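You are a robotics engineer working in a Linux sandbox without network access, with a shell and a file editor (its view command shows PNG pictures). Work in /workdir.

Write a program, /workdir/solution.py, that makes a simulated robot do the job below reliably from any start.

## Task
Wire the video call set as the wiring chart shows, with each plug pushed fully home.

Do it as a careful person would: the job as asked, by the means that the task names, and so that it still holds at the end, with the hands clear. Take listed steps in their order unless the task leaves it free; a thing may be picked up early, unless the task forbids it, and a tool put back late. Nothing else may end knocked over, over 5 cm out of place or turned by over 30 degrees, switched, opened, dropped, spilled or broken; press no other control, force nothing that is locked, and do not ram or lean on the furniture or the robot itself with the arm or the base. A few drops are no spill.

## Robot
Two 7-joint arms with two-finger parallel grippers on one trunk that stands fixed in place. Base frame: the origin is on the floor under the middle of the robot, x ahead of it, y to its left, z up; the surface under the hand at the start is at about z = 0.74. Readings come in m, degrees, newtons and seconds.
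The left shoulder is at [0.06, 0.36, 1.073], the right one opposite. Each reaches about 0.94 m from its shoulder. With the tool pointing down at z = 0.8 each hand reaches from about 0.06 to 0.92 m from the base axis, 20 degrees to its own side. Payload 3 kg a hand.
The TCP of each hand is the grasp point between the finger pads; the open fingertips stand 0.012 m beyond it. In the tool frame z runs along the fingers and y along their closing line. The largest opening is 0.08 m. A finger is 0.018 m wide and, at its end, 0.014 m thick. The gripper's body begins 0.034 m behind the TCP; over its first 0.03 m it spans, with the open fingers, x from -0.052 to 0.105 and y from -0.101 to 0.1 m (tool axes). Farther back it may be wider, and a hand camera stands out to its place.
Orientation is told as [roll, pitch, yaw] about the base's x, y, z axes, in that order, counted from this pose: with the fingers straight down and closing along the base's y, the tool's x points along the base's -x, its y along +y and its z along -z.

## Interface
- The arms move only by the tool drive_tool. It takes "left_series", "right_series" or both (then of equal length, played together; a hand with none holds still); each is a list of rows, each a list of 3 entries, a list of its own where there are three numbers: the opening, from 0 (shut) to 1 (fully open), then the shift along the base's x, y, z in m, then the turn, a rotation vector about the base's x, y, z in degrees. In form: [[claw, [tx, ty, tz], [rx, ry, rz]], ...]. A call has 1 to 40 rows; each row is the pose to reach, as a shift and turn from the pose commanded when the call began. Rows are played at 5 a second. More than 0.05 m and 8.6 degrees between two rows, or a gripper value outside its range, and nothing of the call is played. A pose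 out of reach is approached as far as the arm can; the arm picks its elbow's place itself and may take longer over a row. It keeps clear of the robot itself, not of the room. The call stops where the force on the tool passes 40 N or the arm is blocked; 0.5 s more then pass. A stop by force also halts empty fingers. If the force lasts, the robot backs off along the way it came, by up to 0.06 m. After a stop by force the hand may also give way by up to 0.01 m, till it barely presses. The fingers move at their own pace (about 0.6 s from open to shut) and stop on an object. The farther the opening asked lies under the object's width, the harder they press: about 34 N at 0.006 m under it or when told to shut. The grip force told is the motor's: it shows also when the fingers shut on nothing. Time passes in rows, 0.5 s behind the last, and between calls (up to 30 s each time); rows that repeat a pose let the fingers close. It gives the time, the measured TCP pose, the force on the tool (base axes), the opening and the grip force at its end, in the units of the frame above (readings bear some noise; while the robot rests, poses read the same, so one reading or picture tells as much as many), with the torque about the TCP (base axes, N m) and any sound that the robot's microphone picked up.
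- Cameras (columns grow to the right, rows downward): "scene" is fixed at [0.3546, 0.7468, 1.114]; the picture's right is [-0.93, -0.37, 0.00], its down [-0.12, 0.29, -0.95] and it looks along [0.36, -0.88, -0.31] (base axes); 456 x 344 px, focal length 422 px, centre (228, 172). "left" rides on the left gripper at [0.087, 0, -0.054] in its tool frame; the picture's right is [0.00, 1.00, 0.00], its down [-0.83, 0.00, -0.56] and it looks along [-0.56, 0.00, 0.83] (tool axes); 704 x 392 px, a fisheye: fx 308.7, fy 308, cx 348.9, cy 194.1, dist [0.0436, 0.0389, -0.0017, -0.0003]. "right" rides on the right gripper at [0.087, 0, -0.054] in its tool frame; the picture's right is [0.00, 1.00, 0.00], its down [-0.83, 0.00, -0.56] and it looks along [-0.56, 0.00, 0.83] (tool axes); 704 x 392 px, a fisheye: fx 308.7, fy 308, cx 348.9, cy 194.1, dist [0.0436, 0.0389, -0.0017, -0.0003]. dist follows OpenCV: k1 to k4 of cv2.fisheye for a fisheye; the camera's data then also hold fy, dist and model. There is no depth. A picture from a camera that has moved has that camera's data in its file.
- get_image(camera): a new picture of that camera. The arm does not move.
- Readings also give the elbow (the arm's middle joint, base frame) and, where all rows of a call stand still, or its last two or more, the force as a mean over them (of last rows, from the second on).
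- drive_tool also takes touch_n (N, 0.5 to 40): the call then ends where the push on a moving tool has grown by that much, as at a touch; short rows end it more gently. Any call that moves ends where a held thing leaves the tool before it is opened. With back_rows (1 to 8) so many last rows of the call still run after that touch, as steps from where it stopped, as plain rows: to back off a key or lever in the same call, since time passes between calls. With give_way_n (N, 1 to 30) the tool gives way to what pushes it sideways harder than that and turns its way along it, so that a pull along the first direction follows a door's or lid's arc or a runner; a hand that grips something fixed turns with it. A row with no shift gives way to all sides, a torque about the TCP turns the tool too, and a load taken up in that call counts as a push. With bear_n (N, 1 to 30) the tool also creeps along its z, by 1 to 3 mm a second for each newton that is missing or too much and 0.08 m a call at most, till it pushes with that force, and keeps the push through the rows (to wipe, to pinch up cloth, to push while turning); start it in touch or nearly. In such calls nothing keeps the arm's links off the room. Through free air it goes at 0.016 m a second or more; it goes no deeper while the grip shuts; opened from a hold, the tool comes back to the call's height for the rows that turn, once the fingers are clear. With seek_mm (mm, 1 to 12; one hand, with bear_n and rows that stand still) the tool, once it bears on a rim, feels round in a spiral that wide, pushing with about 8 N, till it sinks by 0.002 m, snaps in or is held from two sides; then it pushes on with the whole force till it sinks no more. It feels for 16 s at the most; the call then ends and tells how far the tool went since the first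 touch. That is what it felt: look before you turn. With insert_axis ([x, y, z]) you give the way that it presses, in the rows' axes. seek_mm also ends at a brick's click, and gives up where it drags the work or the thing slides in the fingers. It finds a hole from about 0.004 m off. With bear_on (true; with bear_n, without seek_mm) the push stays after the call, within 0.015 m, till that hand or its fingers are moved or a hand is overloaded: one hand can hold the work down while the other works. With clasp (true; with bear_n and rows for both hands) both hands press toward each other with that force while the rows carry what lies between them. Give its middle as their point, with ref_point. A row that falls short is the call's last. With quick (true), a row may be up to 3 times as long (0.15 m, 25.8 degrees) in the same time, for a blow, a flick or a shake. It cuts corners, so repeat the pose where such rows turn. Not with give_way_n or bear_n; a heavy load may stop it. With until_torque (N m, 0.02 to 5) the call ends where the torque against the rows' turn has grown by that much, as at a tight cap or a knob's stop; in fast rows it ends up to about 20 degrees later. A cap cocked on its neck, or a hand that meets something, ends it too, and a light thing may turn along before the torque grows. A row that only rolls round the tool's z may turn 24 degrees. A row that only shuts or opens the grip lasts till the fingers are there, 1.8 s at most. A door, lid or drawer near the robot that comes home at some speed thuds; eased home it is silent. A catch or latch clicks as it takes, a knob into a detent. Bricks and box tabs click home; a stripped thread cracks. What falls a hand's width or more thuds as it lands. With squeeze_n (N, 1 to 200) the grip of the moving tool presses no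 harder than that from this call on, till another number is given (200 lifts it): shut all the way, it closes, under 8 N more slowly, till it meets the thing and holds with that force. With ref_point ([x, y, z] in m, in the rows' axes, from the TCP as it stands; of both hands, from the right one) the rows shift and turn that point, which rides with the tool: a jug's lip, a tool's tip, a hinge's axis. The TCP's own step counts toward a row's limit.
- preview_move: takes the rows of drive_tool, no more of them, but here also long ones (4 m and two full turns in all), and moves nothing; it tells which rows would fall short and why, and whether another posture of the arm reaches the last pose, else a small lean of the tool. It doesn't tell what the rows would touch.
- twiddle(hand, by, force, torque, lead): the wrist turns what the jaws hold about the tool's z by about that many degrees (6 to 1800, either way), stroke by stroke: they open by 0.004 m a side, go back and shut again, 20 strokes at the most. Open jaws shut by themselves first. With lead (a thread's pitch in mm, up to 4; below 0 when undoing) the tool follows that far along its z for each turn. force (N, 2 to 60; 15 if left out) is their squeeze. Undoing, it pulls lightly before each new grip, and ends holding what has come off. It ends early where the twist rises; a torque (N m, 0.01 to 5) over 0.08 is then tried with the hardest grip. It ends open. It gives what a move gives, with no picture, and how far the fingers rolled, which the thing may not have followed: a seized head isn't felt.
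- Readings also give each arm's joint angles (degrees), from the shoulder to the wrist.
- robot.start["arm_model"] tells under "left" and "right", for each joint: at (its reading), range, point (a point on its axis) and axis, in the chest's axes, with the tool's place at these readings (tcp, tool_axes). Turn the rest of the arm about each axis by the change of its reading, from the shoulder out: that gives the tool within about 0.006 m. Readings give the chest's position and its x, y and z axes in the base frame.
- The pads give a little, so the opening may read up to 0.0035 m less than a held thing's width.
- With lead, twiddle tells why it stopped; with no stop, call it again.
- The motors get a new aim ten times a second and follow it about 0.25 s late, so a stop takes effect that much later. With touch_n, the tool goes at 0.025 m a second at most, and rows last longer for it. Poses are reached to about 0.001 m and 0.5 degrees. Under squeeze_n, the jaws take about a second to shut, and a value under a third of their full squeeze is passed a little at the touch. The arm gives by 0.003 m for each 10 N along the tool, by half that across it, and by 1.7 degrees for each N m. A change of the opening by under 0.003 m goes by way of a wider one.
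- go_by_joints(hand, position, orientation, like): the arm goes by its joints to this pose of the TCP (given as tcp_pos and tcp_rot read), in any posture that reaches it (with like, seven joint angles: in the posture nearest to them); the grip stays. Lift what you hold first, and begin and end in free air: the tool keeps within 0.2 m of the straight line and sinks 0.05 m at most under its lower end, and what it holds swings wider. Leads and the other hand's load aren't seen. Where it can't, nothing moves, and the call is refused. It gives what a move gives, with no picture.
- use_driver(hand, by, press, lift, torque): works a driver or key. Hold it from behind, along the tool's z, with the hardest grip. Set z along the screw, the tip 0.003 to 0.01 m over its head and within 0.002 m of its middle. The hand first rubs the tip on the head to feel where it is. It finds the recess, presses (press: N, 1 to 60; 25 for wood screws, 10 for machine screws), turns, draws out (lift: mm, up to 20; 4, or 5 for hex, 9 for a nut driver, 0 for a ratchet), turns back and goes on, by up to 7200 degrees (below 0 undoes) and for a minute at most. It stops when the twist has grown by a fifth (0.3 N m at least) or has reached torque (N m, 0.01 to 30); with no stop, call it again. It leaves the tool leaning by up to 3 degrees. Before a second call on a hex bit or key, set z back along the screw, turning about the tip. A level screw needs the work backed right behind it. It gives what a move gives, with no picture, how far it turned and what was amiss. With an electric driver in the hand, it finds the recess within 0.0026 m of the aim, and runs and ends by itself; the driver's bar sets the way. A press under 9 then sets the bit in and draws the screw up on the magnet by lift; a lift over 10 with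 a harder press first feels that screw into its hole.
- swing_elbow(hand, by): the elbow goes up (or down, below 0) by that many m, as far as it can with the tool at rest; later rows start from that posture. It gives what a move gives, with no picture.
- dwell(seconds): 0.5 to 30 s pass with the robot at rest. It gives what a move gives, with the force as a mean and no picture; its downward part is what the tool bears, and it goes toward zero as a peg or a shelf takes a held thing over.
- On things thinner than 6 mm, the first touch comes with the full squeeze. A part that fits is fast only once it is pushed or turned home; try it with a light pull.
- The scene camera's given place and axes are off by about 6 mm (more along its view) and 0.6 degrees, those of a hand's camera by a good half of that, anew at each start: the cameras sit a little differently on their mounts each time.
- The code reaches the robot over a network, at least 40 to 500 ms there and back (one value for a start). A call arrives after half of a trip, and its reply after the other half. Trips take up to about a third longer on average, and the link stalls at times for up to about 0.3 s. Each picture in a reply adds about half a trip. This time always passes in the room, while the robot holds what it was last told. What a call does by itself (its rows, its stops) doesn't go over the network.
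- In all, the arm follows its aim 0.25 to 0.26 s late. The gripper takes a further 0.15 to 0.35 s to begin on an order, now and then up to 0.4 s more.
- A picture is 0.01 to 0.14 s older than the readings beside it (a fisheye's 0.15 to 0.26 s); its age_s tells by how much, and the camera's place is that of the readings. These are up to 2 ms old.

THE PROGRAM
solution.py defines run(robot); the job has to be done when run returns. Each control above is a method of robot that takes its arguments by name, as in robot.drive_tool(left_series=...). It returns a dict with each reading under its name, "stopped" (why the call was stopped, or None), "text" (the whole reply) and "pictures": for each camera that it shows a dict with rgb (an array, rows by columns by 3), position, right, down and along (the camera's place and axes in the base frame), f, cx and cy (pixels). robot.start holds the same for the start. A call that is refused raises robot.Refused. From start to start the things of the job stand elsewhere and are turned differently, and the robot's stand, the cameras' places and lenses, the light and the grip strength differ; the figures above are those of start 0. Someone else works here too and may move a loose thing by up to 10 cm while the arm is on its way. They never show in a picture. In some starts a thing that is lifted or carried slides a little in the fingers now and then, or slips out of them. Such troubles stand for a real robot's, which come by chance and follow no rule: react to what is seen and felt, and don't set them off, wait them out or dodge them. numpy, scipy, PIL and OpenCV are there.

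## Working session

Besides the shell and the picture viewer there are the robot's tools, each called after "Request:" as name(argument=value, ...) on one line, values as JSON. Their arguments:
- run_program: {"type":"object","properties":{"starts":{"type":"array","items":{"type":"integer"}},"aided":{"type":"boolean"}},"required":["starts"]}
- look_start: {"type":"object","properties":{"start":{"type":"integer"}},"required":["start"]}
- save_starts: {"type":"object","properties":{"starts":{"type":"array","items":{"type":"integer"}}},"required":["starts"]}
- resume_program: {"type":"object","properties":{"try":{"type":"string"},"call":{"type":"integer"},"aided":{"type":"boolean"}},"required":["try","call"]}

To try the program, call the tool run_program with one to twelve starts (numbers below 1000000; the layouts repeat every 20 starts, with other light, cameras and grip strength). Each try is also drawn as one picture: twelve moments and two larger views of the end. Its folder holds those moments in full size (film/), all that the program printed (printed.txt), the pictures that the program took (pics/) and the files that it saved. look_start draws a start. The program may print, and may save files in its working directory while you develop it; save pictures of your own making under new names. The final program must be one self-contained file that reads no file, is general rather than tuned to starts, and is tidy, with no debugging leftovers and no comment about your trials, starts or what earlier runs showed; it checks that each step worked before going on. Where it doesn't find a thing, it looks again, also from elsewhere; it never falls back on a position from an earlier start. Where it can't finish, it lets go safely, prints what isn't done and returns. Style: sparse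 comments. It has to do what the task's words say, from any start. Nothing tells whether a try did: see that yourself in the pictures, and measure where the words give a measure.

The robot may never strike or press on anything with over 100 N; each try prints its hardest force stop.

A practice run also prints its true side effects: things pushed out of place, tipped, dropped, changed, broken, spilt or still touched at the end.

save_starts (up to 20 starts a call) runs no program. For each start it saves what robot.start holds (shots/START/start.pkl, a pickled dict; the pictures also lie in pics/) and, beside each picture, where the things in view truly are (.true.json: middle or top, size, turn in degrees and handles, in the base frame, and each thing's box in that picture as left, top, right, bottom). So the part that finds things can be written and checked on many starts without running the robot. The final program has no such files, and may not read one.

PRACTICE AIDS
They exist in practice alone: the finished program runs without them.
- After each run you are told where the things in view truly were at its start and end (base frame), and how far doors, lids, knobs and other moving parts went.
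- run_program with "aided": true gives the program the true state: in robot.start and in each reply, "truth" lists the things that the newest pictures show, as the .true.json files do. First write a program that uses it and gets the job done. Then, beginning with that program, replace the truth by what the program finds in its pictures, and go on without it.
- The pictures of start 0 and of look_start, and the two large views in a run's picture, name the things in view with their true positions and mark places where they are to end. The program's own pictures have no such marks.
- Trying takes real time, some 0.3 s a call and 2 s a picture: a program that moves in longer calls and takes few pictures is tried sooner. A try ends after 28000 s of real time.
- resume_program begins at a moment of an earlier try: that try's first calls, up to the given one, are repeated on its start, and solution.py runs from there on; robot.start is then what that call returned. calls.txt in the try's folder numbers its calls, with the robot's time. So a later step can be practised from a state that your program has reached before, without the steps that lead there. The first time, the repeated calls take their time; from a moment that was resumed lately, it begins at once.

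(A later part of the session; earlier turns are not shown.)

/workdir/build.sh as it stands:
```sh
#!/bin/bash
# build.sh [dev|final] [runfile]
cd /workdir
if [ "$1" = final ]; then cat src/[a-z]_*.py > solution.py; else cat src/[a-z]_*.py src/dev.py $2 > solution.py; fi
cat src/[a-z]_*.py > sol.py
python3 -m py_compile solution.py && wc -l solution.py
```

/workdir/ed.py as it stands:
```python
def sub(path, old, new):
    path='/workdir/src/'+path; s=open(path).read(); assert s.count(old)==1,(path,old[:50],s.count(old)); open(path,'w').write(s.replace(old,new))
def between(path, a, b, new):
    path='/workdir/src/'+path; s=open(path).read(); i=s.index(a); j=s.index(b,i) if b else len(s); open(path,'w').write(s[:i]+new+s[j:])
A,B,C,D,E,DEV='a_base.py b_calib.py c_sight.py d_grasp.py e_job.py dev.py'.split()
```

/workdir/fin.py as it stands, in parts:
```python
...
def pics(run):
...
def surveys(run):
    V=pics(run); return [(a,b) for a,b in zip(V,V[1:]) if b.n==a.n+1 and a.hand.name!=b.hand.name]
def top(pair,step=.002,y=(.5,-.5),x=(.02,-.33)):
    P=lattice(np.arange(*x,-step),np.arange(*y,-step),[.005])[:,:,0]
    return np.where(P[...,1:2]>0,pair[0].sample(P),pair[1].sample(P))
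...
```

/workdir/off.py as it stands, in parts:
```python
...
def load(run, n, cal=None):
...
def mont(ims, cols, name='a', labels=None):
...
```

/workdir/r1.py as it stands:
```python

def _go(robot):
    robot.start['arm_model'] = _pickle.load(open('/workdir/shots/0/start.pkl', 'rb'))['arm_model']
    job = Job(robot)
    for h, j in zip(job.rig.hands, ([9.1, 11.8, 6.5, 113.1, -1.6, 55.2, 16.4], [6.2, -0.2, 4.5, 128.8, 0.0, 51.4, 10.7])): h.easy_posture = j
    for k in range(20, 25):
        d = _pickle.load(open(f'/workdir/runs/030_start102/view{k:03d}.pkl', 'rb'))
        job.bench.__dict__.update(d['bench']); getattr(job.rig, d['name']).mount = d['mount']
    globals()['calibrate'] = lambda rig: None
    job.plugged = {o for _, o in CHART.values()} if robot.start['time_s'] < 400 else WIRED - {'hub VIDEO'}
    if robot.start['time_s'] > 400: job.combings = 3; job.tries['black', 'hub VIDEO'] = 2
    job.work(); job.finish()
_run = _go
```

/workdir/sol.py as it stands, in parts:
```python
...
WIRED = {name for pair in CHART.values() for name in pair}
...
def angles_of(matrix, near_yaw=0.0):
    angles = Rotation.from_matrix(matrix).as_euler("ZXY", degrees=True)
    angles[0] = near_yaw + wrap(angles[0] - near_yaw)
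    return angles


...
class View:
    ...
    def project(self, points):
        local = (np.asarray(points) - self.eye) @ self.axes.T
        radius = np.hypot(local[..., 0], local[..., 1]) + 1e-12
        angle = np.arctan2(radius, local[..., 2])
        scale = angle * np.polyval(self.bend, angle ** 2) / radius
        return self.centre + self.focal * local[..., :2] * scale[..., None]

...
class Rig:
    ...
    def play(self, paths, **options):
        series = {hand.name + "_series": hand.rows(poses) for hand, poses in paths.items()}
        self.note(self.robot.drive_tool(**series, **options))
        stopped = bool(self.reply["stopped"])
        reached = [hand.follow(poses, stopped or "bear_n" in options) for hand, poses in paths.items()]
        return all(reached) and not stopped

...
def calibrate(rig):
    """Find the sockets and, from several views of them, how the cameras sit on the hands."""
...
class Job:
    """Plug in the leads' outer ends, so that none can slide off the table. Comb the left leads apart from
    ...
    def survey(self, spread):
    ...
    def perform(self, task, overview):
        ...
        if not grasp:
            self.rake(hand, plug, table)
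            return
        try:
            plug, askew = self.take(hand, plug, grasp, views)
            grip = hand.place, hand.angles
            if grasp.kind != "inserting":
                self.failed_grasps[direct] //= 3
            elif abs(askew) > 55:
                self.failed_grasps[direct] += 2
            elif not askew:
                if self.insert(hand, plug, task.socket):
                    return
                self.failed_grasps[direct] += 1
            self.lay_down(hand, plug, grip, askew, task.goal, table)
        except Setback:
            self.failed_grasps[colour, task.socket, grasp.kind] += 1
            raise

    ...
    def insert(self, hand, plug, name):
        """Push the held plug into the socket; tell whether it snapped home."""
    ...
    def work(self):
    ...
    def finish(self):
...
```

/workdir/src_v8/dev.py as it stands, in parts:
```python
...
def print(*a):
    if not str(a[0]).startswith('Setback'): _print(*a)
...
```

Request:
run_program(starts=[132,133,134,135,136,137,138,139,140,141,142,143])

```text
start 132: the program ran to its end; ended at 1187 s after 501 calls; force stops 0; side effects: none; picture: runs/036_start132/film.png
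truly, at the start (base frame, m): black lead middle [0.732, 0.183, 0.743]; black plug middle [0.738, -0.078, 0.746], turned -179.0 degrees; black plug middle [0.725, 0.445, 0.746], turned 1.0 degrees; green lead middle [0.654, 0.152, 0.744]; green plug middle [0.655, -0.112, 0.746], turned 176.0 degrees; green plug middle [0.635, 0.416, 0.746], turned 3.0 degrees; red lead middle [0.672, -0.097, 0.746]; red plug middle [0.674, 0.161, 0.746], turned -7.0 degrees; red plug middle [0.687, -0.357, 0.746], turned -177.0 degrees; yellow lead middle [0.667, -0.008, 0.743]; yellow plug middle [0.599, 0.242, 0.746], turned 8.0 degrees; yellow plug middle [0.729, -0.26, 0.746], turned -176.0 degrees; white lead middle [0.538, 0.031, 0.743]; white plug middle [0.532, 0.292, 0.746], turned 1.0 degrees; white plug middle [0.543, -0.231, 0.746], turned -179.0 degrees
truly, at the end (base frame, m): black lead middle [0.652, 0.238, 0.751]; black plug middle [0.78, 0.118, 0.767], turned -90.0 degrees; black plug middle [0.78, 0.365, 0.766], turned -90.0 degrees; green lead middle [0.661, 0.175, 0.752]; green plug middle [0.783, 0.044, 0.766], turned -90.0 degrees; green plug middle [0.783, 0.247, 0.766], turned -90.0 degrees; red lead middle [0.666, -0.155, 0.753]; red plug middle [0.78, -0.028, 0.766], turned -90.0 degrees; red plug middle [0.78, -0.185, 0.766], turned -90.0 degrees; yellow lead middle [0.653, -0.166, 0.75]; yellow plug middle [0.782, -0.064, 0.766], turned -90.0 degrees; yellow plug middle [0.782, -0.269, 0.766], turned -90.0 degrees; white lead middle [0.664, -0.238, 0.755]; white plug middle [0.78, -0.1, 0.767], turned -90.0 degrees; white plug middle [0.781, -0.395, 0.766], turned -90.0 degrees
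All five leads are wired as the chart shows.

start 133: the program ran to its end; ended at 1015 s after 407 calls; force stops 0; side effects: none; picture: runs/036_start133/film.png
truly, at the start (base frame, m): black lead middle [0.649, 0.011, 0.743]; black plug middle [0.664, -0.25, 0.746], turned -177.0 degrees; black plug middle [0.634, 0.272, 0.746], turned 3.0 degrees; green lead middle [0.56, 0.105, 0.743]; green plug middle [0.585, -0.157, 0.746], turned -175.0 degrees; green plug middle [0.535, 0.368, 0.746], turned 5.0 degrees; red lead middle [0.617, -0.078, 0.743]; red plug middle [0.623, 0.183, 0.746], turned -1.0 degrees; red plug middle [0.611, -0.34, 0.746], turned 179.0 degrees; yellow lead middle [0.561, -0.202, 0.743]; yellow plug middle [0.533, 0.06, 0.746], turned 6.0 degrees; yellow plug middle [0.589, -0.464, 0.746], turned -174.0 degrees; white lead middle [0.484, -0.04, 0.743]; white plug middle [0.494, 0.222, 0.746], turned -2.0 degrees; white plug middle [0.473, -0.301, 0.746], turned 178.0 degrees
truly, at the end (base frame, m): black lead middle [0.603, 0.185, 0.751]; black plug middle [0.73, 0.068, 0.766], turned -90.0 degrees; black plug middle [0.73, 0.315, 0.766], turned -90.0 degrees; green lead middle [0.6, 0.102, 0.752]; green plug middle [0.733, -0.006, 0.766], turned -90.0 degrees; green plug middle [0.733, 0.197, 0.766], turned -90.0 degrees; red lead middle [0.599, -0.164, 0.752]; red plug middle [0.73, -0.078, 0.766], turned -90.0 degrees; red plug middle [0.73, -0.235, 0.765], turned -90.0 degrees; yellow lead middle [0.599, -0.207, 0.751]; yellow plug middle [0.732, -0.114, 0.766], turned -90.0 degrees; yellow plug middle [0.732, -0.319, 0.766], turned -90.0 degrees; white lead middle [0.61, -0.296, 0.754]; white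 plug middle [0.731, -0.15, 0.766], turned -90.0 degrees; white plug middle [0.731, -0.445, 0.767], turned -90.0 degrees
All five leads are wired as the chart shows.

start 134: the program ran to its end; ended at 1134 s after 462 calls; force stops 0; side effects: none; picture: runs/036_start134/film.png
truly, at the start (base frame, m): black lead middle [0.726, -0.03, 0.743]; black plug middle [0.715, -0.291, 0.746], turned 178.0 degrees; black plug middle [0.737, 0.231, 0.746], turned -2.0 degrees; green lead middle [0.66, 0.094, 0.743]; green plug middle [0.635, -0.169, 0.746], turned 174.0 degrees; green plug middle [0.686, 0.357, 0.746], turned -6.0 degrees; red lead middle [0.686, -0.101, 0.743]; red plug middle [0.687, 0.16, 0.746], turned 0.0 degrees; red plug middle [0.685, -0.363, 0.746], turned 180.0 degrees; yellow lead middle [0.587, -0.226, 0.743]; yellow plug middle [0.595, 0.037, 0.746], turned -2.0 degrees; yellow plug middle [0.579, -0.49, 0.746], turned 178.0 degrees; white lead middle [0.563, 0.033, 0.743]; white plug middle [0.585, 0.294, 0.746], turned -5.0 degrees; white plug middle [0.541, -0.228, 0.746], turned 175.0 degrees
truly, at the end (base frame, m): black lead middle [0.653, 0.188, 0.751]; black plug middle [0.78, 0.068, 0.766], turned -90.0 degrees; black plug middle [0.78, 0.315, 0.766], turned -90.0 degrees; green lead middle [0.656, 0.12, 0.752]; green plug middle [0.783, -0.006, 0.766], turned -90.0 degrees; green plug middle [0.783, 0.197, 0.766], turned -90.0 degrees; red lead middle [0.663, -0.191, 0.751]; red plug middle [0.78, -0.078, 0.766], turned -90.0 degrees; red plug middle [0.78, -0.235, 0.766], turned -90.0 degrees; yellow lead middle [0.654, -0.231, 0.751]; yellow plug middle [0.783, -0.114, 0.766], turned -90.0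 degrees; yellow plug middle [0.782, -0.319, 0.766], turned -90.0 degrees; white lead middle [0.661, -0.294, 0.754]; white plug middle [0.78, -0.15, 0.767], turned -89.0 degrees; white plug middle [0.781, -0.445, 0.766], turned -90.0 degrees
All five leads are wired as the chart shows.

start 135: the program ran to its end; ended at 2427 s after 1242 calls; force stops 0; side effects: none; picture: runs/036_start135/film.png
truly, at the start (base frame, m): black lead middle [0.643, 0.08, 0.743]; black plug middle [0.62, -0.18, 0.746], turned 172.0 degrees; black plug middle [0.654, 0.342, 0.746], turned -2.0 degrees; green lead middle [0.516, 0.158, 0.743]; green plug middle [0.532, -0.105, 0.746], turned -175.0 degrees; green plug middle [0.501, 0.421, 0.746], turned 2.0 degrees; red lead middle [0.648, -0.072, 0.743]; red plug middle [0.67, 0.188, 0.746], turned -5.0 degrees; red plug middle [0.625, -0.334, 0.746], turned 173.0 degrees; yellow lead middle [0.493, 0.018, 0.743]; yellow plug middle [0.476, 0.28, 0.746], turned 10.0 degrees; yellow plug middle [0.491, -0.245, 0.746], turned 180.0 degrees; white lead middle [0.467, 0.006, 0.744]; white plug middle [0.429, 0.255, 0.746], turned -5.0 degrees; white plug middle [0.537, -0.242, 0.746], turned -171.0 degrees
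truly, at the end (base frame, m): black lead middle [0.561, 0.318, 0.752]; black plug middle [0.68, 0.218, 0.766], turned -90.0 degrees; black plug middle [0.68, 0.465, 0.766], turned -90.0 degrees; green lead middle [0.559, 0.241, 0.751]; green plug middle [0.683, 0.144, 0.766], turned -90.0 degrees; green plug middle [0.683, 0.347, 0.765], turned -90.0 degrees; red lead middle [0.587, -0.003, 0.749]; red plug middle [0.489, 0.134, 0.75], turned 38.0 degrees; red plug middle [0.681, -0.085, 0.766], turned -90.0 degrees; yellow lead middle [0.553, -0.077, 0.751]; yellow plug middle [0.683, 0.036, 0.766], turned -90.0 degrees; yellow plug middle [0.682, -0.169, 0.767], turned -90.0 degrees; white lead middle [0.608, -0.109, 0.756]; white plug middle [0.681, 0.0, 0.766], turned -90.0 degrees; white plug middle [0.681, -0.295, 0.766], turned -91.0 degrees
Setback: the fingers met something beside the black lead
Setback: stopped in row 9 (left hand): the held thing left the tool; the commanded pose is now the measured one
Setback: the left hand fell short
Setback: stopped in row 4 (left hand): the held thing left the tool; the commanded pose is now the measured one
Not done: red lead at hub USB 2

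start 136: the program ran to its end; ended at 1923 s after 807 calls; force stops 2, the hardest at 40 N; side effects: none; picture: runs/036_start136/film.png
truly, at the start (base frame, m): black lead middle [0.728, 0.034, 0.743]; black plug middle [0.72, -0.227, 0.746], turned 178.0 degrees; black plug middle [0.736, 0.295, 0.746], turned -2.0 degrees; green lead middle [0.605, 0.043, 0.743]; green plug middle [0.637, -0.218, 0.746], turned -171.0 degrees; green plug middle [0.556, 0.3, 0.746], turned 10.0 degrees; red lead middle [0.699, -0.232, 0.743]; red plug middle [0.679, 0.029, 0.746], turned 4.0 degrees; red plug middle [0.718, -0.493, 0.746], turned -176.0 degrees; yellow lead middle [0.564, -0.175, 0.743]; yellow plug middle [0.596, 0.084, 0.747], turned -16.0 degrees; yellow plug middle [0.551, -0.437, 0.746], turned 174.0 degrees; white lead middle [0.586, 0.023, 0.745]; white plug middle [0.614, 0.282, 0.746], turned -3.0 degrees; white plug middle [0.548, -0.236, 0.747], turned 169.0 degrees
truly, at the end (base frame, m): black lead middle [0.653, 0.185, 0.75]; black plug middle [0.78, 0.068, 0.766], turned -90.0 degrees; black plug middle [0.78, 0.315, 0.766], turned -90.0 degrees; green lead middle [0.656, 0.117, 0.752]; green plug middle [0.783, -0.006, 0.766], turned -90.0 degrees; green plug middle [0.783, 0.197, 0.766], turned -90.0 degrees; red lead middle [0.692, -0.217, 0.754]; red plug middle [0.781, -0.078, 0.766], turned -90.0 degrees; red plug middle [0.78, -0.235, 0.766], turned -89.0 degrees; yellow lead middle [0.656, -0.243, 0.752]; yellow plug middle [0.782, -0.114, 0.766], turned -90.0 degrees; yellow plug middle [0.783, -0.319, 0.766], turned -90.0 degrees; white lead middle [0.662, -0.288, 0.753]; white plug middle [0.781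, -0.15, 0.766], turned -90.0 degrees; white plug middle [0.781, -0.445, 0.766], turned -90.0 degrees
Setback: the fingers met something beside the yellow lead
Setback: the fingers met something beside the green lead
Setback: the fingers met something beside the white lead
Setback: the fingers met something beside the white lead
Setback: the fingers met something beside the yellow lead
All five leads are wired as the chart shows.

start 137: the program ran to its end; ended at 1245 s after 495 calls; force stops 0; side effects: none; picture: runs/036_start137/film.png
truly, at the start (base frame, m): black lead middle [0.738, 0.17, 0.744]; black plug middle [0.681, -0.084, 0.746], turned 162.0 degrees; black plug middle [0.751, 0.428, 0.746], turned 6.0 degrees; green lead middle [0.616, 0.018, 0.743]; green plug middle [0.602, -0.245, 0.746], turned 177.0 degrees; green plug middle [0.629, 0.282, 0.746], turned -3.0 degrees; red lead middle [0.726, -0.031, 0.743]; red plug middle [0.692, 0.226, 0.746], turned 3.0 degrees; red plug middle [0.754, -0.289, 0.746], turned 180.0 degrees; yellow lead middle [0.585, -0.126, 0.743]; yellow plug middle [0.575, 0.137, 0.746], turned 4.0 degrees; yellow plug middle [0.57, -0.389, 0.746], turned 175.0 degrees; white lead middle [0.553, 0.021, 0.743]; white plug middle [0.543, 0.282, 0.746], turned 2.0 degrees; white plug middle [0.563, -0.241, 0.746], turned -178.0 degrees
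truly, at the end (base frame, m): black lead middle [0.653, 0.237, 0.751]; black plug middle [0.78, 0.118, 0.766], turned -90.0 degrees; black plug middle [0.78, 0.365, 0.767], turned -90.0 degrees; green lead middle [0.657, 0.169, 0.751]; green plug middle [0.783, 0.044, 0.765], turned -89.0 degrees; green plug middle [0.783, 0.247, 0.766], turned -90.0 degrees; red lead middle [0.663, -0.146, 0.753]; red plug middle [0.78, -0.028, 0.767], turned -90.0 degrees; red plug middle [0.78, -0.185, 0.767], turned -89.0 degrees; yellow lead middle [0.655, -0.159, 0.752]; yellow plug middle [0.782, -0.065, 0.767], turned -89.0 degrees; yellow plug middle [0.782, -0.269, 0.766], turned -90.0 degrees; white lead middle [0.66, -0.246, 0.753]; white plug middle [0.781, -0.1, 0.766], turned -89.0 degrees; white plug middle [0.781, -0.395, 0.766], turned -90.0 degrees
All five leads are wired as the chart shows.

start 138: the program ran to its end; ended at 1142 s after 574 calls; force stops 3, the hardest at 40 N; side effects: none; picture: runs/036_start138/film.png
truly, at the start (base frame, m): black lead middle [0.656, 0.147, 0.743]; black plug middle [0.668, -0.114, 0.746], turned -177.0 degrees; black plug middle [0.643, 0.409, 0.746], turned 3.0 degrees; green lead middle [0.579, 0.14, 0.743]; green plug middle [0.552, -0.122, 0.746], turned 174.0 degrees; green plug middle [0.606, 0.403, 0.746], turned -6.0 degrees; red lead middle [0.601, -0.024, 0.744]; red plug middle [0.577, 0.237, 0.746], turned 7.0 degrees; red plug middle [0.616, -0.285, 0.746], turned -177.0 degrees; yellow lead middle [0.501, -0.004, 0.743]; yellow plug middle [0.474, 0.258, 0.746], turned 6.0 degrees; yellow plug middle [0.527, -0.266, 0.746], turned -174.0 degrees; white lead middle [0.427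, -0.074, 0.743]; white plug middle [0.426, 0.187, 0.746], turned 0.0 degrees; white plug middle [0.427, -0.336, 0.746], turned -180.0 degrees; wiring chart middle [0.942, 0.167, 0.896], turned -93.0 degrees
truly, at the end (base frame, m): black lead middle [0.557, 0.272, 0.752]; black plug middle [0.68, 0.168, 0.766], turned -90.0 degrees; black plug middle [0.68, 0.415, 0.766], turned -90.0 degrees; green lead middle [0.555, 0.217, 0.751]; green plug middle [0.683, 0.094, 0.766], turned -90.0 degrees; green plug middle [0.683, 0.297, 0.766], turned -90.0 degrees; red lead middle [0.557, -0.09, 0.754]; red plug middle [0.68, 0.022, 0.766], turned -90.0 degrees; red plug middle [0.68, -0.135, 0.766], turned -90.0 degrees; yellow lead middle [0.55, -0.104, 0.75]; yellow plug middle [0.682, -0.014, 0.766], turned -90.0 degrees; yellow plug middle [0.683, -0.219, 0.766], turned -90.0 degrees; white lead middle [0.56, -0.194, 0.755]; white plug middle [0.681, -0.05, 0.767], turned -90.0 degrees; white plug middle [0.68, -0.345, 0.767], turned -90.0 degrees
All five leads are wired as the chart shows.

start 139: the program ran to its end; ended at 1008 s after 430 calls; force stops 0; side effects: none; picture: runs/036_start139/film.png
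truly, at the start (base frame, m): black lead middle [0.672, 0.129, 0.743]; black plug middle [0.686, -0.132, 0.746], turned -177.0 degrees; black plug middle [0.658, 0.391, 0.746], turned 3.0 degrees; green lead middle [0.539, 0.137, 0.743]; green plug middle [0.561, -0.126, 0.746], turned -175.0 degrees; green plug middle [0.516, 0.4, 0.746], turned 5.0 degrees; red lead middle [0.593, 0.091, 0.743]; red plug middle [0.552, 0.349, 0.746], turned 9.0 degrees; red plug middle [0.63, -0.167, 0.746], turned -172.0 degrees; yellow lead middle [0.58, -0.02, 0.743]; yellow plug middle [0.561, 0.242, 0.746], turned 1.0 degrees; yellow plug middle [0.605, -0.283, 0.746], turned -176.0 degrees; white lead middle [0.49, -0.012, 0.743]; white plug middle [0.475, 0.249, 0.746], turned 3.0 degrees; white plug middle [0.504, -0.274, 0.746], turned -177.0 degrees
truly, at the end (base frame, m): black lead middle [0.602, 0.34, 0.752]; black plug middle [0.73, 0.218, 0.766], turned -90.0 degrees; black plug middle [0.73, 0.465, 0.766], turned -90.0 degrees; green lead middle [0.603, 0.262, 0.751]; green plug middle [0.733, 0.144, 0.766], turned -90.0 degrees; green plug middle [0.733, 0.347, 0.766], turned -90.0 degrees; red lead middle [0.607, -0.04, 0.75]; red plug middle [0.73, 0.072, 0.766], turned -90.0 degrees; red plug middle [0.73, -0.085, 0.766], turned -90.0 degrees; yellow lead middle [0.6, -0.069, 0.751]; yellow plug middle [0.732, 0.036, 0.766], turned -90.0 degrees; yellow plug middle [0.732, -0.169, 0.766], turned -90.0 degrees; white lead middle [0.611, -0.146, 0.755]; white plug middle [0.73, 0.0, 0.767], turned -90.0 degrees; white plug middle [0.731, -0.295, 0.767], turned -90.0 degrees
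All five leads are wired as the chart shows.

start 140: the program ran to its end; ended at 2019 s after 917 calls; force stops 0; side effects: none; picture: runs/036_start140/film.png
truly, at the start (base frame, m): black lead middle [0.739, 0.013, 0.743]; black plug middle [0.766, -0.246, 0.746], turned -174.0 degrees; black plug middle [0.713, 0.274, 0.746], turned 6.0 degrees; green lead middle [0.614, 0.022, 0.743]; green plug middle [0.609, -0.242, 0.746], turned 178.0 degrees; green plug middle [0.619, 0.286, 0.746], turned -1.0 degrees; red lead middle [0.677, -0.024, 0.743]; red plug middle [0.676, 0.238, 0.746], turned 0.0 degrees; red plug middle [0.677, -0.285, 0.746], turned -180.0 degrees; yellow lead middle [0.553, -0.117, 0.743]; yellow plug middle [0.586, 0.143, 0.746], turned -8.0 degrees; yellow plug middle [0.533, -0.38, 0.746], turned 177.0 degrees; white lead middle [0.547, 0.009, 0.744]; white plug middle [0.542, 0.266, 0.746], turned -1.0 degrees; white plug middle [0.643, -0.218, 0.747], turned -132.0 degrees
truly, at the end (base frame, m): black lead middle [0.653, 0.239, 0.75]; black plug middle [0.78, 0.118, 0.766], turned -90.0 degrees; black plug middle [0.78, 0.365, 0.766], turned -90.0 degrees; green lead middle [0.659, 0.173, 0.752]; green plug middle [0.783, 0.044, 0.766], turned -90.0 degrees; green plug middle [0.783, 0.247, 0.766], turned -90.0 degrees; red lead middle [0.655, -0.129, 0.751]; red plug middle [0.78, -0.028, 0.766], turned -90.0 degrees; red plug middle [0.78, -0.185, 0.767], turned -89.0 degrees; yellow lead middle [0.653, -0.167, 0.752]; yellow plug middle [0.782, -0.064, 0.766], turned -90.0 degrees; yellow plug middle [0.783, -0.269, 0.766], turned -90.0 degrees; white lead middle [0.745, -0.224, 0.764];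 white plug middle [0.781, -0.1, 0.766], turned 91.0 degrees; white plug middle [0.781, -0.395, 0.766], turned -90.0 degrees
Setback: the fingers met something beside the black lead
Setback: the fingers met something beside the black lead
Setback: the fingers met something beside the black lead
Setback: stopped in row 7 (right hand): the force on the tool changed by as much as was asked; the commanded pose now lies on the row's line, as far along as the tool got
Setback: the fingers met something beside the yellow lead
All five leads are wired as the chart shows.

start 141: the program ran to its end; ended at 1111 s after 504 calls; force stops 0; side effects: none; picture: runs/036_start141/film.png
truly, at the start (base frame, m): black lead middle [0.658, 0.163, 0.743]; black plug middle [0.663, -0.098, 0.746], turned -179.0 degrees; black plug middle [0.652, 0.425, 0.746], turned 1.0 degrees; green lead middle [0.584, 0.097, 0.743]; green plug middle [0.581, -0.167, 0.746], turned 179.0 degrees; green plug middle [0.588, 0.361, 0.746], turned -1.0 degrees; red lead middle [0.73, -0.209, 0.743]; red plug middle [0.72, 0.052, 0.746], turned 2.0 degrees; red plug middle [0.739, -0.471, 0.746], turned -178.0 degrees; yellow lead middle [0.609, -0.1, 0.743]; yellow plug middle [0.647, 0.161, 0.746], turned -8.0 degrees; yellow plug middle [0.57, -0.36, 0.746], turned 172.0 degrees; white lead middle [0.54, -0.005, 0.743]; white plug middle [0.528, 0.256, 0.746], turned 2.0 degrees; white plug middle [0.551, -0.267, 0.746], turned -178.0 degrees
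truly, at the end (base frame, m): black lead middle [0.603, 0.228, 0.75]; black plug middle [0.73, 0.118, 0.766], turned -90.0 degrees; black plug middle [0.73, 0.365, 0.766], turned -90.0 degrees; green lead middle [0.603, 0.161, 0.752]; green plug middle [0.733, 0.044, 0.766], turned -90.0 degrees; green plug middle [0.733, 0.247, 0.766], turned -90.0 degrees; red lead middle [0.632, -0.164, 0.755]; red plug middle [0.731, -0.028, 0.766], turned -90.0 degrees; red plug middle [0.73, -0.185, 0.766], turned -90.0 degrees; yellow lead middle [0.627, -0.191, 0.749]; yellow plug middle [0.732, -0.064, 0.766], turned -90.0 degrees; yellow plug middle [0.732, -0.269, 0.766], turned -90.0 degrees; white lead middle [0.633, -0.268, 0.751]; white plug middle [0.731, -0.1, 0.766], turned -90.0 degrees; white plug middle [0.731, -0.395, 0.766], turned -90.0 degrees
All five leads are wired as the chart shows.

start 142: the program ran to its end; ended at 1194 s after 559 calls; force stops 0; side effects: none; picture: runs/036_start142/film.png
truly, at the start (base frame, m): black lead middle [0.733, 0.067, 0.743]; black plug middle [0.727, -0.194, 0.746], turned 179.0 degrees; black plug middle [0.738, 0.329, 0.746], turned -1.0 degrees; green lead middle [0.689, 0.197, 0.743]; green plug middle [0.641, -0.062, 0.746], turned 169.0 degrees; green plug middle [0.738, 0.456, 0.746], turned -11.0 degrees; red lead middle [0.684, -0.14, 0.743]; red plug middle [0.699, 0.121, 0.746], turned -3.0 degrees; red plug middle [0.669, -0.401, 0.746], turned 177.0 degrees; yellow lead middle [0.616, -0.107, 0.743]; yellow plug middle [0.598, 0.155, 0.746], turned 4.0 degrees; yellow plug middle [0.634, -0.37, 0.746], turned -176.0 degrees; white lead middle [0.522, 0.003, 0.743];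 white plug middle [0.531, 0.265, 0.746], turned -2.0 degrees; white plug middle [0.513, -0.259, 0.746], turned 178.0 degrees
truly, at the end (base frame, m): black lead middle [0.653, 0.235, 0.751]; black plug middle [0.78, 0.118, 0.766], turned -90.0 degrees; black plug middle [0.78, 0.365, 0.766], turned -90.0 degrees; green lead middle [0.655, 0.166, 0.752]; green plug middle [0.783, 0.044, 0.766], turned -90.0 degrees; green plug middle [0.783, 0.247, 0.766], turned -90.0 degrees; red lead middle [0.67, -0.142, 0.754]; red plug middle [0.781, -0.028, 0.766], turned -90.0 degrees; red plug middle [0.78, -0.185, 0.766], turned -89.0 degrees; yellow lead middle [0.654, -0.17, 0.751]; yellow plug middle [0.782, -0.064, 0.766], turned -89.0 degrees; yellow plug middle [0.782, -0.269, 0.766], turned -90.0 degrees; white lead middle [0.661, -0.247, 0.75]; white plug middle [0.781, -0.1, 0.767], turned -90.0 degrees; white plug middle [0.781, -0.395, 0.765], turned -90.0 degrees
All five leads are wired as the chart shows.

start 143: the program ran to its end; ended at 1327 s after 620 calls; force stops 2, the hardest at 40 N; side effects: none; picture: runs/036_start143/film.png
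truly, at the start (base frame, m): black lead middle [0.668, 0.253, 0.743]; black plug middle [0.648, -0.007, 0.746], turned 171.0 degrees; black plug middle [0.678, 0.515, 0.746], turned -2.0 degrees; green lead middle [0.631, 0.155, 0.743]; green plug middle [0.692, -0.102, 0.746], turned -168.0 degrees; green plug middle [0.57, 0.412, 0.746], turned 13.0 degrees; red lead middle [0.676, -0.011, 0.743]; red plug middle [0.714, 0.247, 0.746], turned -9.0 degrees; red plug middle [0.633, -0.27, 0.746], turned 171.0 degrees; yellow lead middle [0.516, 0.067, 0.743]; yellow plug middle [0.525, 0.33, 0.746], turned -2.0 degrees; yellow plug middle [0.507, -0.196, 0.746], turned 178.0 degrees; white lead middle [0.575, -0.038, 0.743]; white plug middle [0.577, 0.224, 0.746], turned 0.0 degrees; white plug middle [0.573, -0.3, 0.746], turned 180.0 degrees
truly, at the end (base frame, m): black lead middle [0.618, 0.312, 0.752]; black plug middle [0.73, 0.218, 0.767], turned -89.0 degrees; black plug middle [0.73, 0.465, 0.766], turned -90.0 degrees; green lead middle [0.638, 0.307, 0.751]; green plug middle [0.733, 0.144, 0.766], turned -90.0 degrees; green plug middle [0.733, 0.347, 0.766], turned -90.0 degrees; red lead middle [0.616, 0.004, 0.752]; red plug middle [0.73, 0.072, 0.765], turned -90.0 degrees; red plug middle [0.73, -0.085, 0.766], turned -90.0 degrees; yellow lead middle [0.603, -0.072, 0.749]; yellow plug middle [0.732, 0.036, 0.766], turned -90.0 degrees; yellow plug middle [0.732, -0.169, 0.766], turned -90.0 degrees; white lead middle [0.665, -0.123, 0.762]; white plug middle [0.73, 0.0, 0.767], turned -92.0 degrees; white plug middle [0.731, -0.295, 0.766], turned -90.0 degrees
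Setback: the fingers met something beside the green lead
Setback: the fingers met something beside the green lead
Setback: the fingers met something beside the plug at hub NET
Setback: the fingers met something beside the plug at hub NET
All five leads are wired as the chart shows.
```

```bash
cd /workdir
python3 - <<'E'
from fin import *
S=surveys('036_start135'); print([s[0].t for s in S])
S=[s for s in S if s[0].t>380]
S=S[:16]+S[16::5]
mont([top(s,.0022,(.42,-.46)) for s in S[:20]],4,labels=[f't={s[0].t}' for s in S[:20]])
E
```

```text
[50.5, 102.0, 135.1, 197.1, 248.5, 302.0, 354.4, 404.5, 436.9, 483.7, 512.5, 558.4, 600.7, 634.5, 676.9, 728.6, 765.8, 815.0, 859.9, 907.6, 951.9, 1004.4, 1032.5, 1080.0, 1134.2, 1192.3, 1248.9, 1297.0, 1354.4, 1412.8, 1471.3, 1528.5, 1586.5, 1647.0, 1706.4, 1763.3, 1818.9, 1877.3, 1932.8, 1990.7, 2046.9, 2096.5, 2102.5, 2109.5, 2415.4, 2418.7, 2422.6]
```

View /workdir/v/a.png

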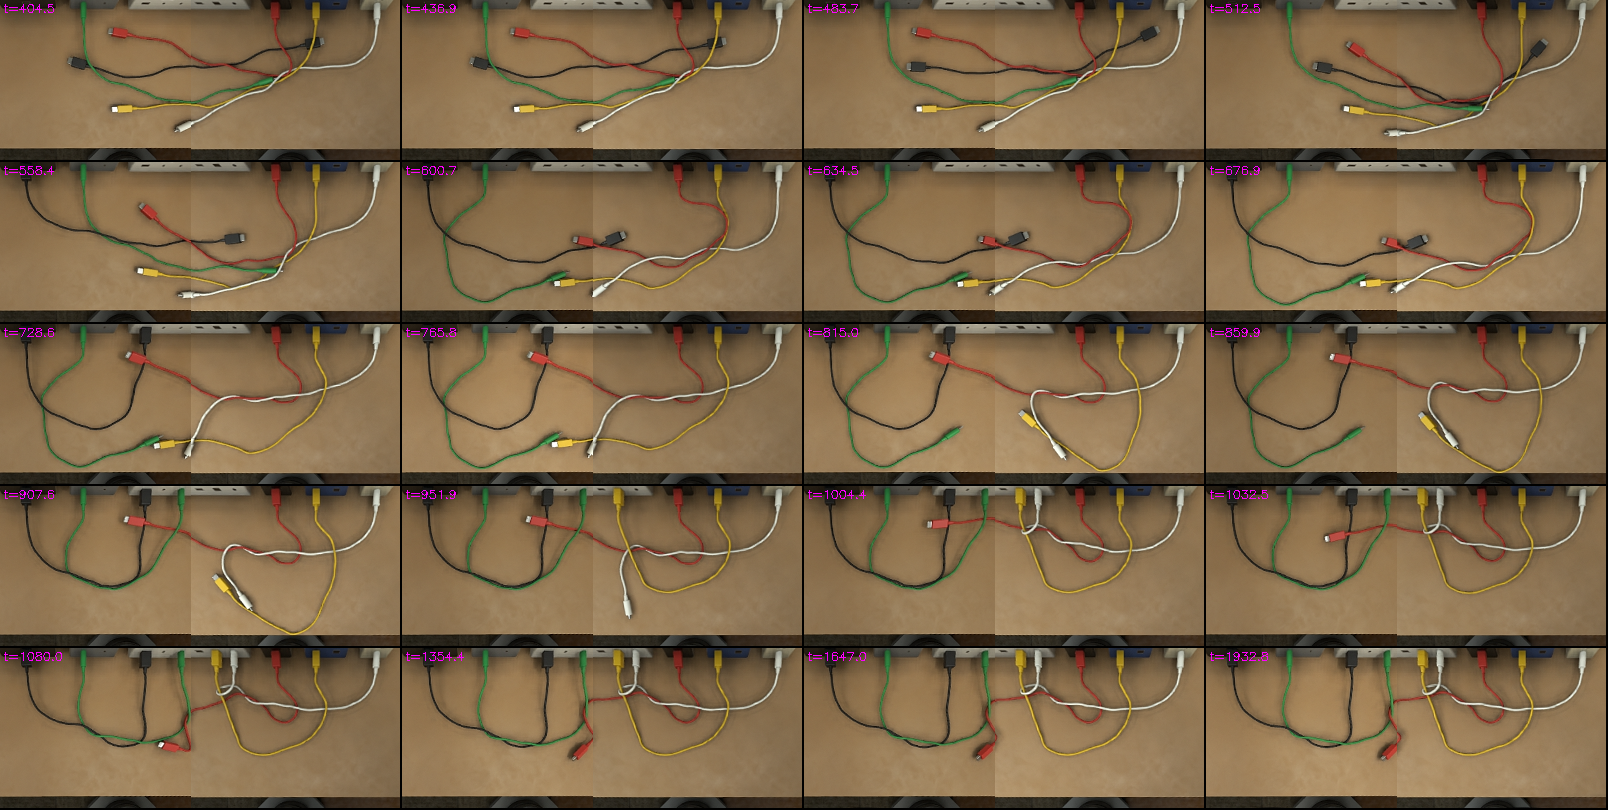

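```bash
cd /workdir && python3 - <<'E'
from fin import *
V=[v for v in pics('036_start135') if 1082<v.t<1130 or 1356<v.t<1410]
ims=[];L=[]
for v in V:
    print(v.t,v.hand.name,v.tcp.round(3),angles_of(v.turn).round())
    c=v.project(np.array([-.19,.035,.006])).astype(int); r=90
    im=cv2.copyMakeBorder(v.rgb.astype(np.uint8),r,r,r,r,0)[c[1]:c[1]+2*r,c[0]:c[0]+2*r]; ims.append(cv2.resize(im,(360,360),interpolation=cv2.INTER_CUBIC)); L.append(str(v.t))
mont(ims,3,labels=L)
E
awk '$2>1350 && $2<1412' runs/036_start135/calls.txt | tr '\n' ';' | sed 's/ s / /g; s/drive_tool/D/g'
```

```text
1086.5 left [-0.167  0.102  0.12 ] [-0. -0.  0.]
1088.1 left [-0.167  0.042  0.12 ] [-0.  0.  0.]
1094.0 left [-0.198  0.044  0.068] [ 76.  -0. -12.]
1361.2 left [-0.179  0.083  0.121] [-0.  0. -0.]
1362.7 left [-0.18   0.023  0.121] [-0.  0. -0.]
1371.0 left [-0.207  0.027  0.066] [135.  -0. -12.]
702 1350.1 D;703 1351.8 swing_elbow;704 1353.2 swing_elbow;705 1354.2 swing_elbow;706 1354.4 get_image;707 1354.7 get_image;708 1356.7 preview_move;709 1358.6 D;710 1361.0 D;711 1361.2 get_image;712 1362.6 D;713 1362.7 get_image;714 1364.7 preview_move;715 1367.9 D;716 1370.8 D;717 1371.0 get_image;718 1373.3 D;719 1376.2 D;720 1378.0 D;721 1385.0 D;722 1386.0 D;723 1387.7 D;724 1388.0 preview_move;725 1388.2 preview_move;726 1388.4 preview_move;727 1388.5 preview_move;728 1388.7 preview_move;729 1388.9 preview_move;730 1389.1 preview_move;731 1394.2 D;732 1396.2 D;733 1397.7 D;734 1399.2 D;735 1401.3 D;736 1404.8 D;737 1408.1 D;738 1410.0 swing_elbow;739 1411.6 swing_elbow;
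```

View /workdir/v/a.png

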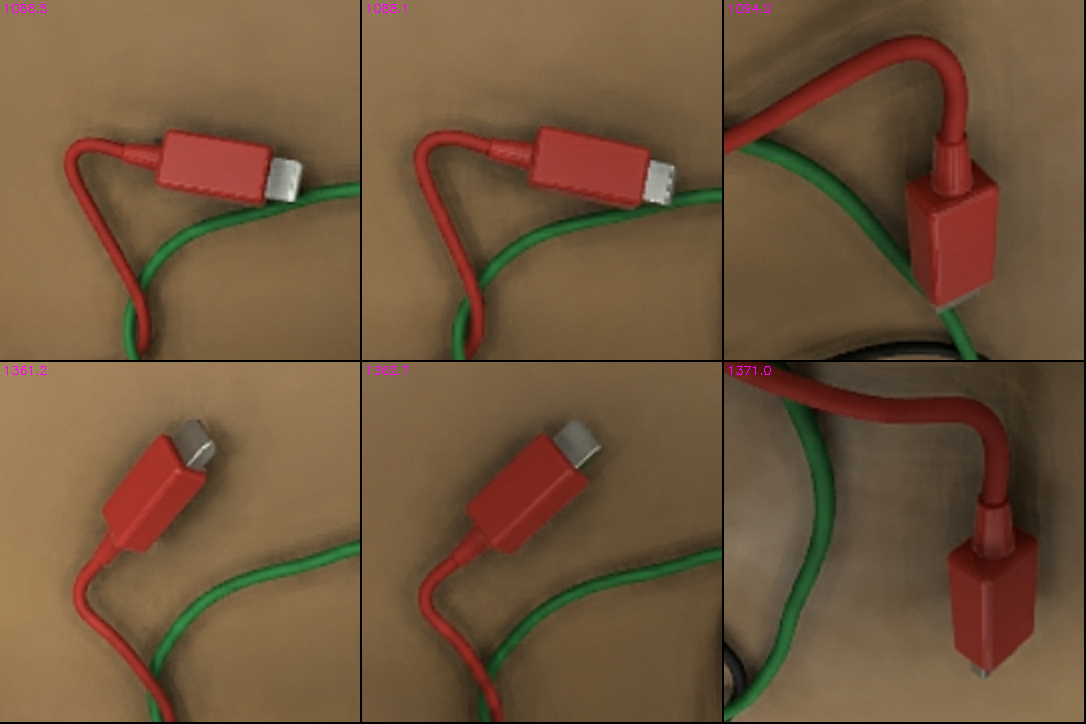

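```bash
cd /workdir
python3 - <<'E'
from ed import *
sub(E,'''            elif abs(askew) > 55:
                self.failed_grasps[direct] += 2
            elif not askew:
                if self.insert(hand, plug, task.socket):
                    return
                self.failed_grasps[direct] += 1
''','''            elif not askew and self.insert(hand, plug, task.socket):
                return
            else:
                self.failed_grasps[direct] += 2 if abs(askew) > 45 else 1
''')
E
cat > r0.py <<'E'

def _go(robot):
    import json
    robot.start['arm_model'] = _pickle.load(open('/workdir/shots/0/start.pkl', 'rb'))['arm_model']
    job = Job(robot)
    job.bench.origin = np.r_[json.load(open('/workdir/origins.json'))['15'], .74]
    globals()['find_devices'] = lambda rig: None
    calibrate(job.rig); job.survey(.28)
    _pickle.dump((vars(job.bench), [h.mount for h in job.rig.hands]), open('cal.pkl', 'wb'))
_run = _go
E
./build.sh dev r0.py
```

```text
1465 solution.py
```

Request:
resume_program(try="036_start135", call=1)

```text
start 135: the program ran to its end; ended at 54 s after 39 calls; force stops 0; side effects: none; picture: runs/037_start135/film.png
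truly, at the start (base frame, m): black lead middle [0.643, 0.08, 0.743]; black plug middle [0.62, -0.18, 0.746], turned 172.0 degrees; black plug middle [0.654, 0.342, 0.746], turned -2.0 degrees; green lead middle [0.516, 0.158, 0.743]; green plug middle [0.532, -0.105, 0.746], turned -175.0 degrees; green plug middle [0.501, 0.421, 0.746], turned 2.0 degrees; red lead middle [0.648, -0.072, 0.743]; red plug middle [0.67, 0.188, 0.746], turned -5.0 degrees; red plug middle [0.625, -0.334, 0.746], turned 173.0 degrees; yellow lead middle [0.493, 0.018, 0.743]; yellow plug middle [0.476, 0.28, 0.746], turned 10.0 degrees; yellow plug middle [0.491, -0.245, 0.746], turned 180.0 degrees; white lead middle [0.467, 0.006, 0.744]; white plug middle [0.429, 0.255, 0.746], turned -5.0 degrees; white plug middle [0.537, -0.242, 0.746], turned -171.0 degrees
truly, at the end (base frame, m): black lead middle [0.643, 0.08, 0.743]; black plug middle [0.62, -0.18, 0.746], turned 172.0 degrees; black plug middle [0.654, 0.342, 0.746], turned -2.0 degrees; green lead middle [0.516, 0.158, 0.743]; green plug middle [0.532, -0.105, 0.746], turned -175.0 degrees; green plug middle [0.501, 0.421, 0.746], turned 2.0 degrees; red lead middle [0.648, -0.072, 0.743]; red plug middle [0.67, 0.188, 0.746], turned -5.0 degrees; red plug middle [0.625, -0.334, 0.746], turned 173.0 degrees; yellow lead middle [0.493, 0.018, 0.743]; yellow plug middle [0.476, 0.28, 0.746], turned 10.0 degrees; yellow plug middle [0.491, -0.245, 0.746], turned 180.0 degrees; white lead middle [0.467, 0.006, 0.744]; white plug middle [0.429, 0.255, 0.746], turned -5.0 degrees; white plug middle [0.537, -0.242, 0.746], turned -171.0 degrees
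```

```bash
cd /workdir && ls runs/037_start135/cal.pkl && cat > r1.py <<'E'

def _go(robot):
    robot.start['arm_model'] = _pickle.load(open('/workdir/shots/0/start.pkl', 'rb'))['arm_model']
    job = Job(robot)
    b, m = _pickle.load(open('/workdir/runs/037_start135/cal.pkl', 'rb')); job.bench.__dict__.update(b)
    for h, k, j in zip(job.rig.hands, m, ([9.1, 11.8, 6.5, 113.1, -1.6, 55.2, 16.4], [6.2, -0.2, 4.5, 128.8, 0.0, 51.4, 10.7])): h.easy_posture = j; h.mount = k
    globals()['calibrate'] = lambda rig: None
    job.plugged = WIRED - {'hub USB 2'}; job.combings = 3; job.tries['red', 'hub USB 2'] = 3
    job.work(); job.finish()
_run = _go
E
./build.sh dev r1.py
```

```text
runs/037_start135/cal.pkl
1465 solution.py
```

Request:
resume_program(try="036_start135", call=702)

```text
start 135: the program ran to its end; ended at 2331 s after 444 calls; force stops 0; side effects: none; picture: runs/038_start135/film.png
truly, at the start (base frame, m): black lead middle [0.643, 0.08, 0.743]; black plug middle [0.62, -0.18, 0.746], turned 172.0 degrees; black plug middle [0.654, 0.342, 0.746], turned -2.0 degrees; green lead middle [0.516, 0.158, 0.743]; green plug middle [0.532, -0.105, 0.746], turned -175.0 degrees; green plug middle [0.501, 0.421, 0.746], turned 2.0 degrees; red lead middle [0.648, -0.072, 0.743]; red plug middle [0.67, 0.188, 0.746], turned -5.0 degrees; red plug middle [0.625, -0.334, 0.746], turned 173.0 degrees; yellow lead middle [0.493, 0.018, 0.743]; yellow plug middle [0.476, 0.28, 0.746], turned 10.0 degrees; yellow plug middle [0.491, -0.245, 0.746], turned 180.0 degrees; white lead middle [0.467, 0.006, 0.744]; white plug middle [0.429, 0.255, 0.746], turned -5.0 degrees; white plug middle [0.537, -0.242, 0.746], turned -171.0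 degrees
truly, at the end (base frame, m): black lead middle [0.563, 0.313, 0.752]; black plug middle [0.68, 0.218, 0.765], turned -90.0 degrees; black plug middle [0.68, 0.465, 0.766], turned -90.0 degrees; green lead middle [0.566, 0.232, 0.751]; green plug middle [0.683, 0.144, 0.766], turned -89.0 degrees; green plug middle [0.683, 0.347, 0.766], turned -90.0 degrees; red lead middle [0.605, -0.009, 0.752]; red plug middle [0.68, 0.072, 0.766], turned -90.0 degrees; red plug middle [0.68, -0.085, 0.766], turned -90.0 degrees; yellow lead middle [0.553, -0.077, 0.751]; yellow plug middle [0.682, 0.036, 0.766], turned -90.0 degrees; yellow plug middle [0.683, -0.169, 0.766], turned -90.0 degrees; white lead middle [0.608, -0.109, 0.756]; white plug middle [0.681, 0.0, 0.766], turned -89.0 degrees; white plug middle [0.681, -0.294, 0.766], turned -92.0 degrees
All five leads are wired as the chart shows.
```

```bash
cd /workdir && grep -E "^[A-Z]|^  gap" runs/038_start135/log.txt | grep -v -E "^(END|INSPECTED|PUSH|adjust)" | sed -E 's/real=[0-9]+ //; s/pitch 0.0 //; s/hub USB 2 //' | cut -c1-100 | head -70; python3 - <<'E'
from fin import *
S=surveys('038_start135')[:12]
mont([top(s,.001,(.2,-.15),(.0,-.3)) for s in S],4,labels=[str(i) for i in range(len(S))])
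E
```

```text
TASK t=1355.3 view 2 red [-0.2075  0.024   0.006 ] yaw 135 sc 0.94
GRASP left inserting cost 0.76 [-0.2071  0.0265  0.0165] [135.   0. -12.]
  gap red inserting 1.9 force 25.9
NOTE roll -54 -52
SETBACK stopped in row 9 (left hand): the held thing left the tool; the commanded pose is now the me
TASK t=1409.8 view 7 red [-0.2105  0.015   0.006 ] yaw 142 sc 0.96
GRASP left body cost 2.12 [-0.2087  0.0162  0.0147] [-38.   0.   0.]
  gap red body 0.1 force 26.3
NOTE roll -54 36
TASK t=1459.3 view 12 red [-0.2135  0.012   0.006 ] yaw 142 sc 0.94
GRASP left body cost 2.12 [-0.2101  0.0129  0.0151] [-38.   0.   0.]
  gap red body 0.3 force 25.8
NOTE roll -52 34
TASK t=1505.7 view 17 red [-0.2045  0.0255  0.006 ] yaw 128 sc 0.96
GRASP left inserting cost 0.80 [-0.204   0.0267  0.0166] [133.   0. -12.]
  gap red inserting -5.1 force 26.3
NOTE roll 48 -50
TASK t=1565.2 view 22 red [-0.2105  0.012   0.006 ] yaw 142 sc 0.96
GRASP left body cost 2.12 [-0.2083  0.0137  0.0149] [-41.   0.   0.]
  gap red body -5.9 force 26.0
NOTE roll 48 50
TASK t=1614.9 view 27 red [-0.2075  0.0135  0.006 ] yaw 142 sc 0.96
GRASP left inserting cost 1.39 [-0.2053  0.015   0.0164] [-218.    0.  -12.]
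  gap red inserting -0.2 force 26.3
NOTE roll -52 -34
SETBACK stopped in row 6 (left hand): the held thing left the tool; the commanded pose is now the me
TASK t=1667.7 view 32 red [-0.203  0.027  0.006] yaw 128 sc 0.97
GRASP left body cost 2.29 [-0.2022  0.0286  0.0156] [-49.   0.   0.]
  gap red body -5.9 force 26.1
NOTE roll 48 50
TASK t=1715.8 view 37 red [-0.209   0.0165  0.006 ] yaw 142 sc 0.97
GRASP left inserting cost 1.40 [-0.2067  0.0174  0.0159] [-220.    0.  -12.]
  gap red inserting -0.5 force 25.9
NOTE roll -52 -34
TASK t=1779.6 view 42 red [-0.206  -0.0135  0.006 ] yaw 165 sc 0.97
GRASP left body cost 2.12 [-0.2016 -0.0185  0.0145] [-14.   0.   0.]
  gap red body 0.5 force 26.4
NOTE roll -49 31
TASK t=1829.1 view 47 red [-0.1985  0.006   0.006 ] yaw 158 sc 0.87
GRASP left inserting cost 1.33 [-0.1962  0.0055  0.0158] [-212.    0.  -12.]
  gap red inserting -0.5 force 26.7
NOTE roll -51 -32
TASK t=1893.1 view 52 red [-0.197 -0.009  0.006] yaw 165 sc 0.92
GRASP left body cost 2.12 [-0.1935 -0.0119  0.0144] [-21.   0.   0.]
  gap red body 0.6 force 25.7
NOTE roll -49 31
TASK t=1944.6 view 57 red [-0.1955  0.0015  0.006 ] yaw 158 sc 0.85
GRASP left inserting cost 1.31 [-0.1948  0.0009  0.016 ] [-209.    0.  -12.]
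  gap red inserting -0.4 force 26.4
PLUGGED hub USB 2
```

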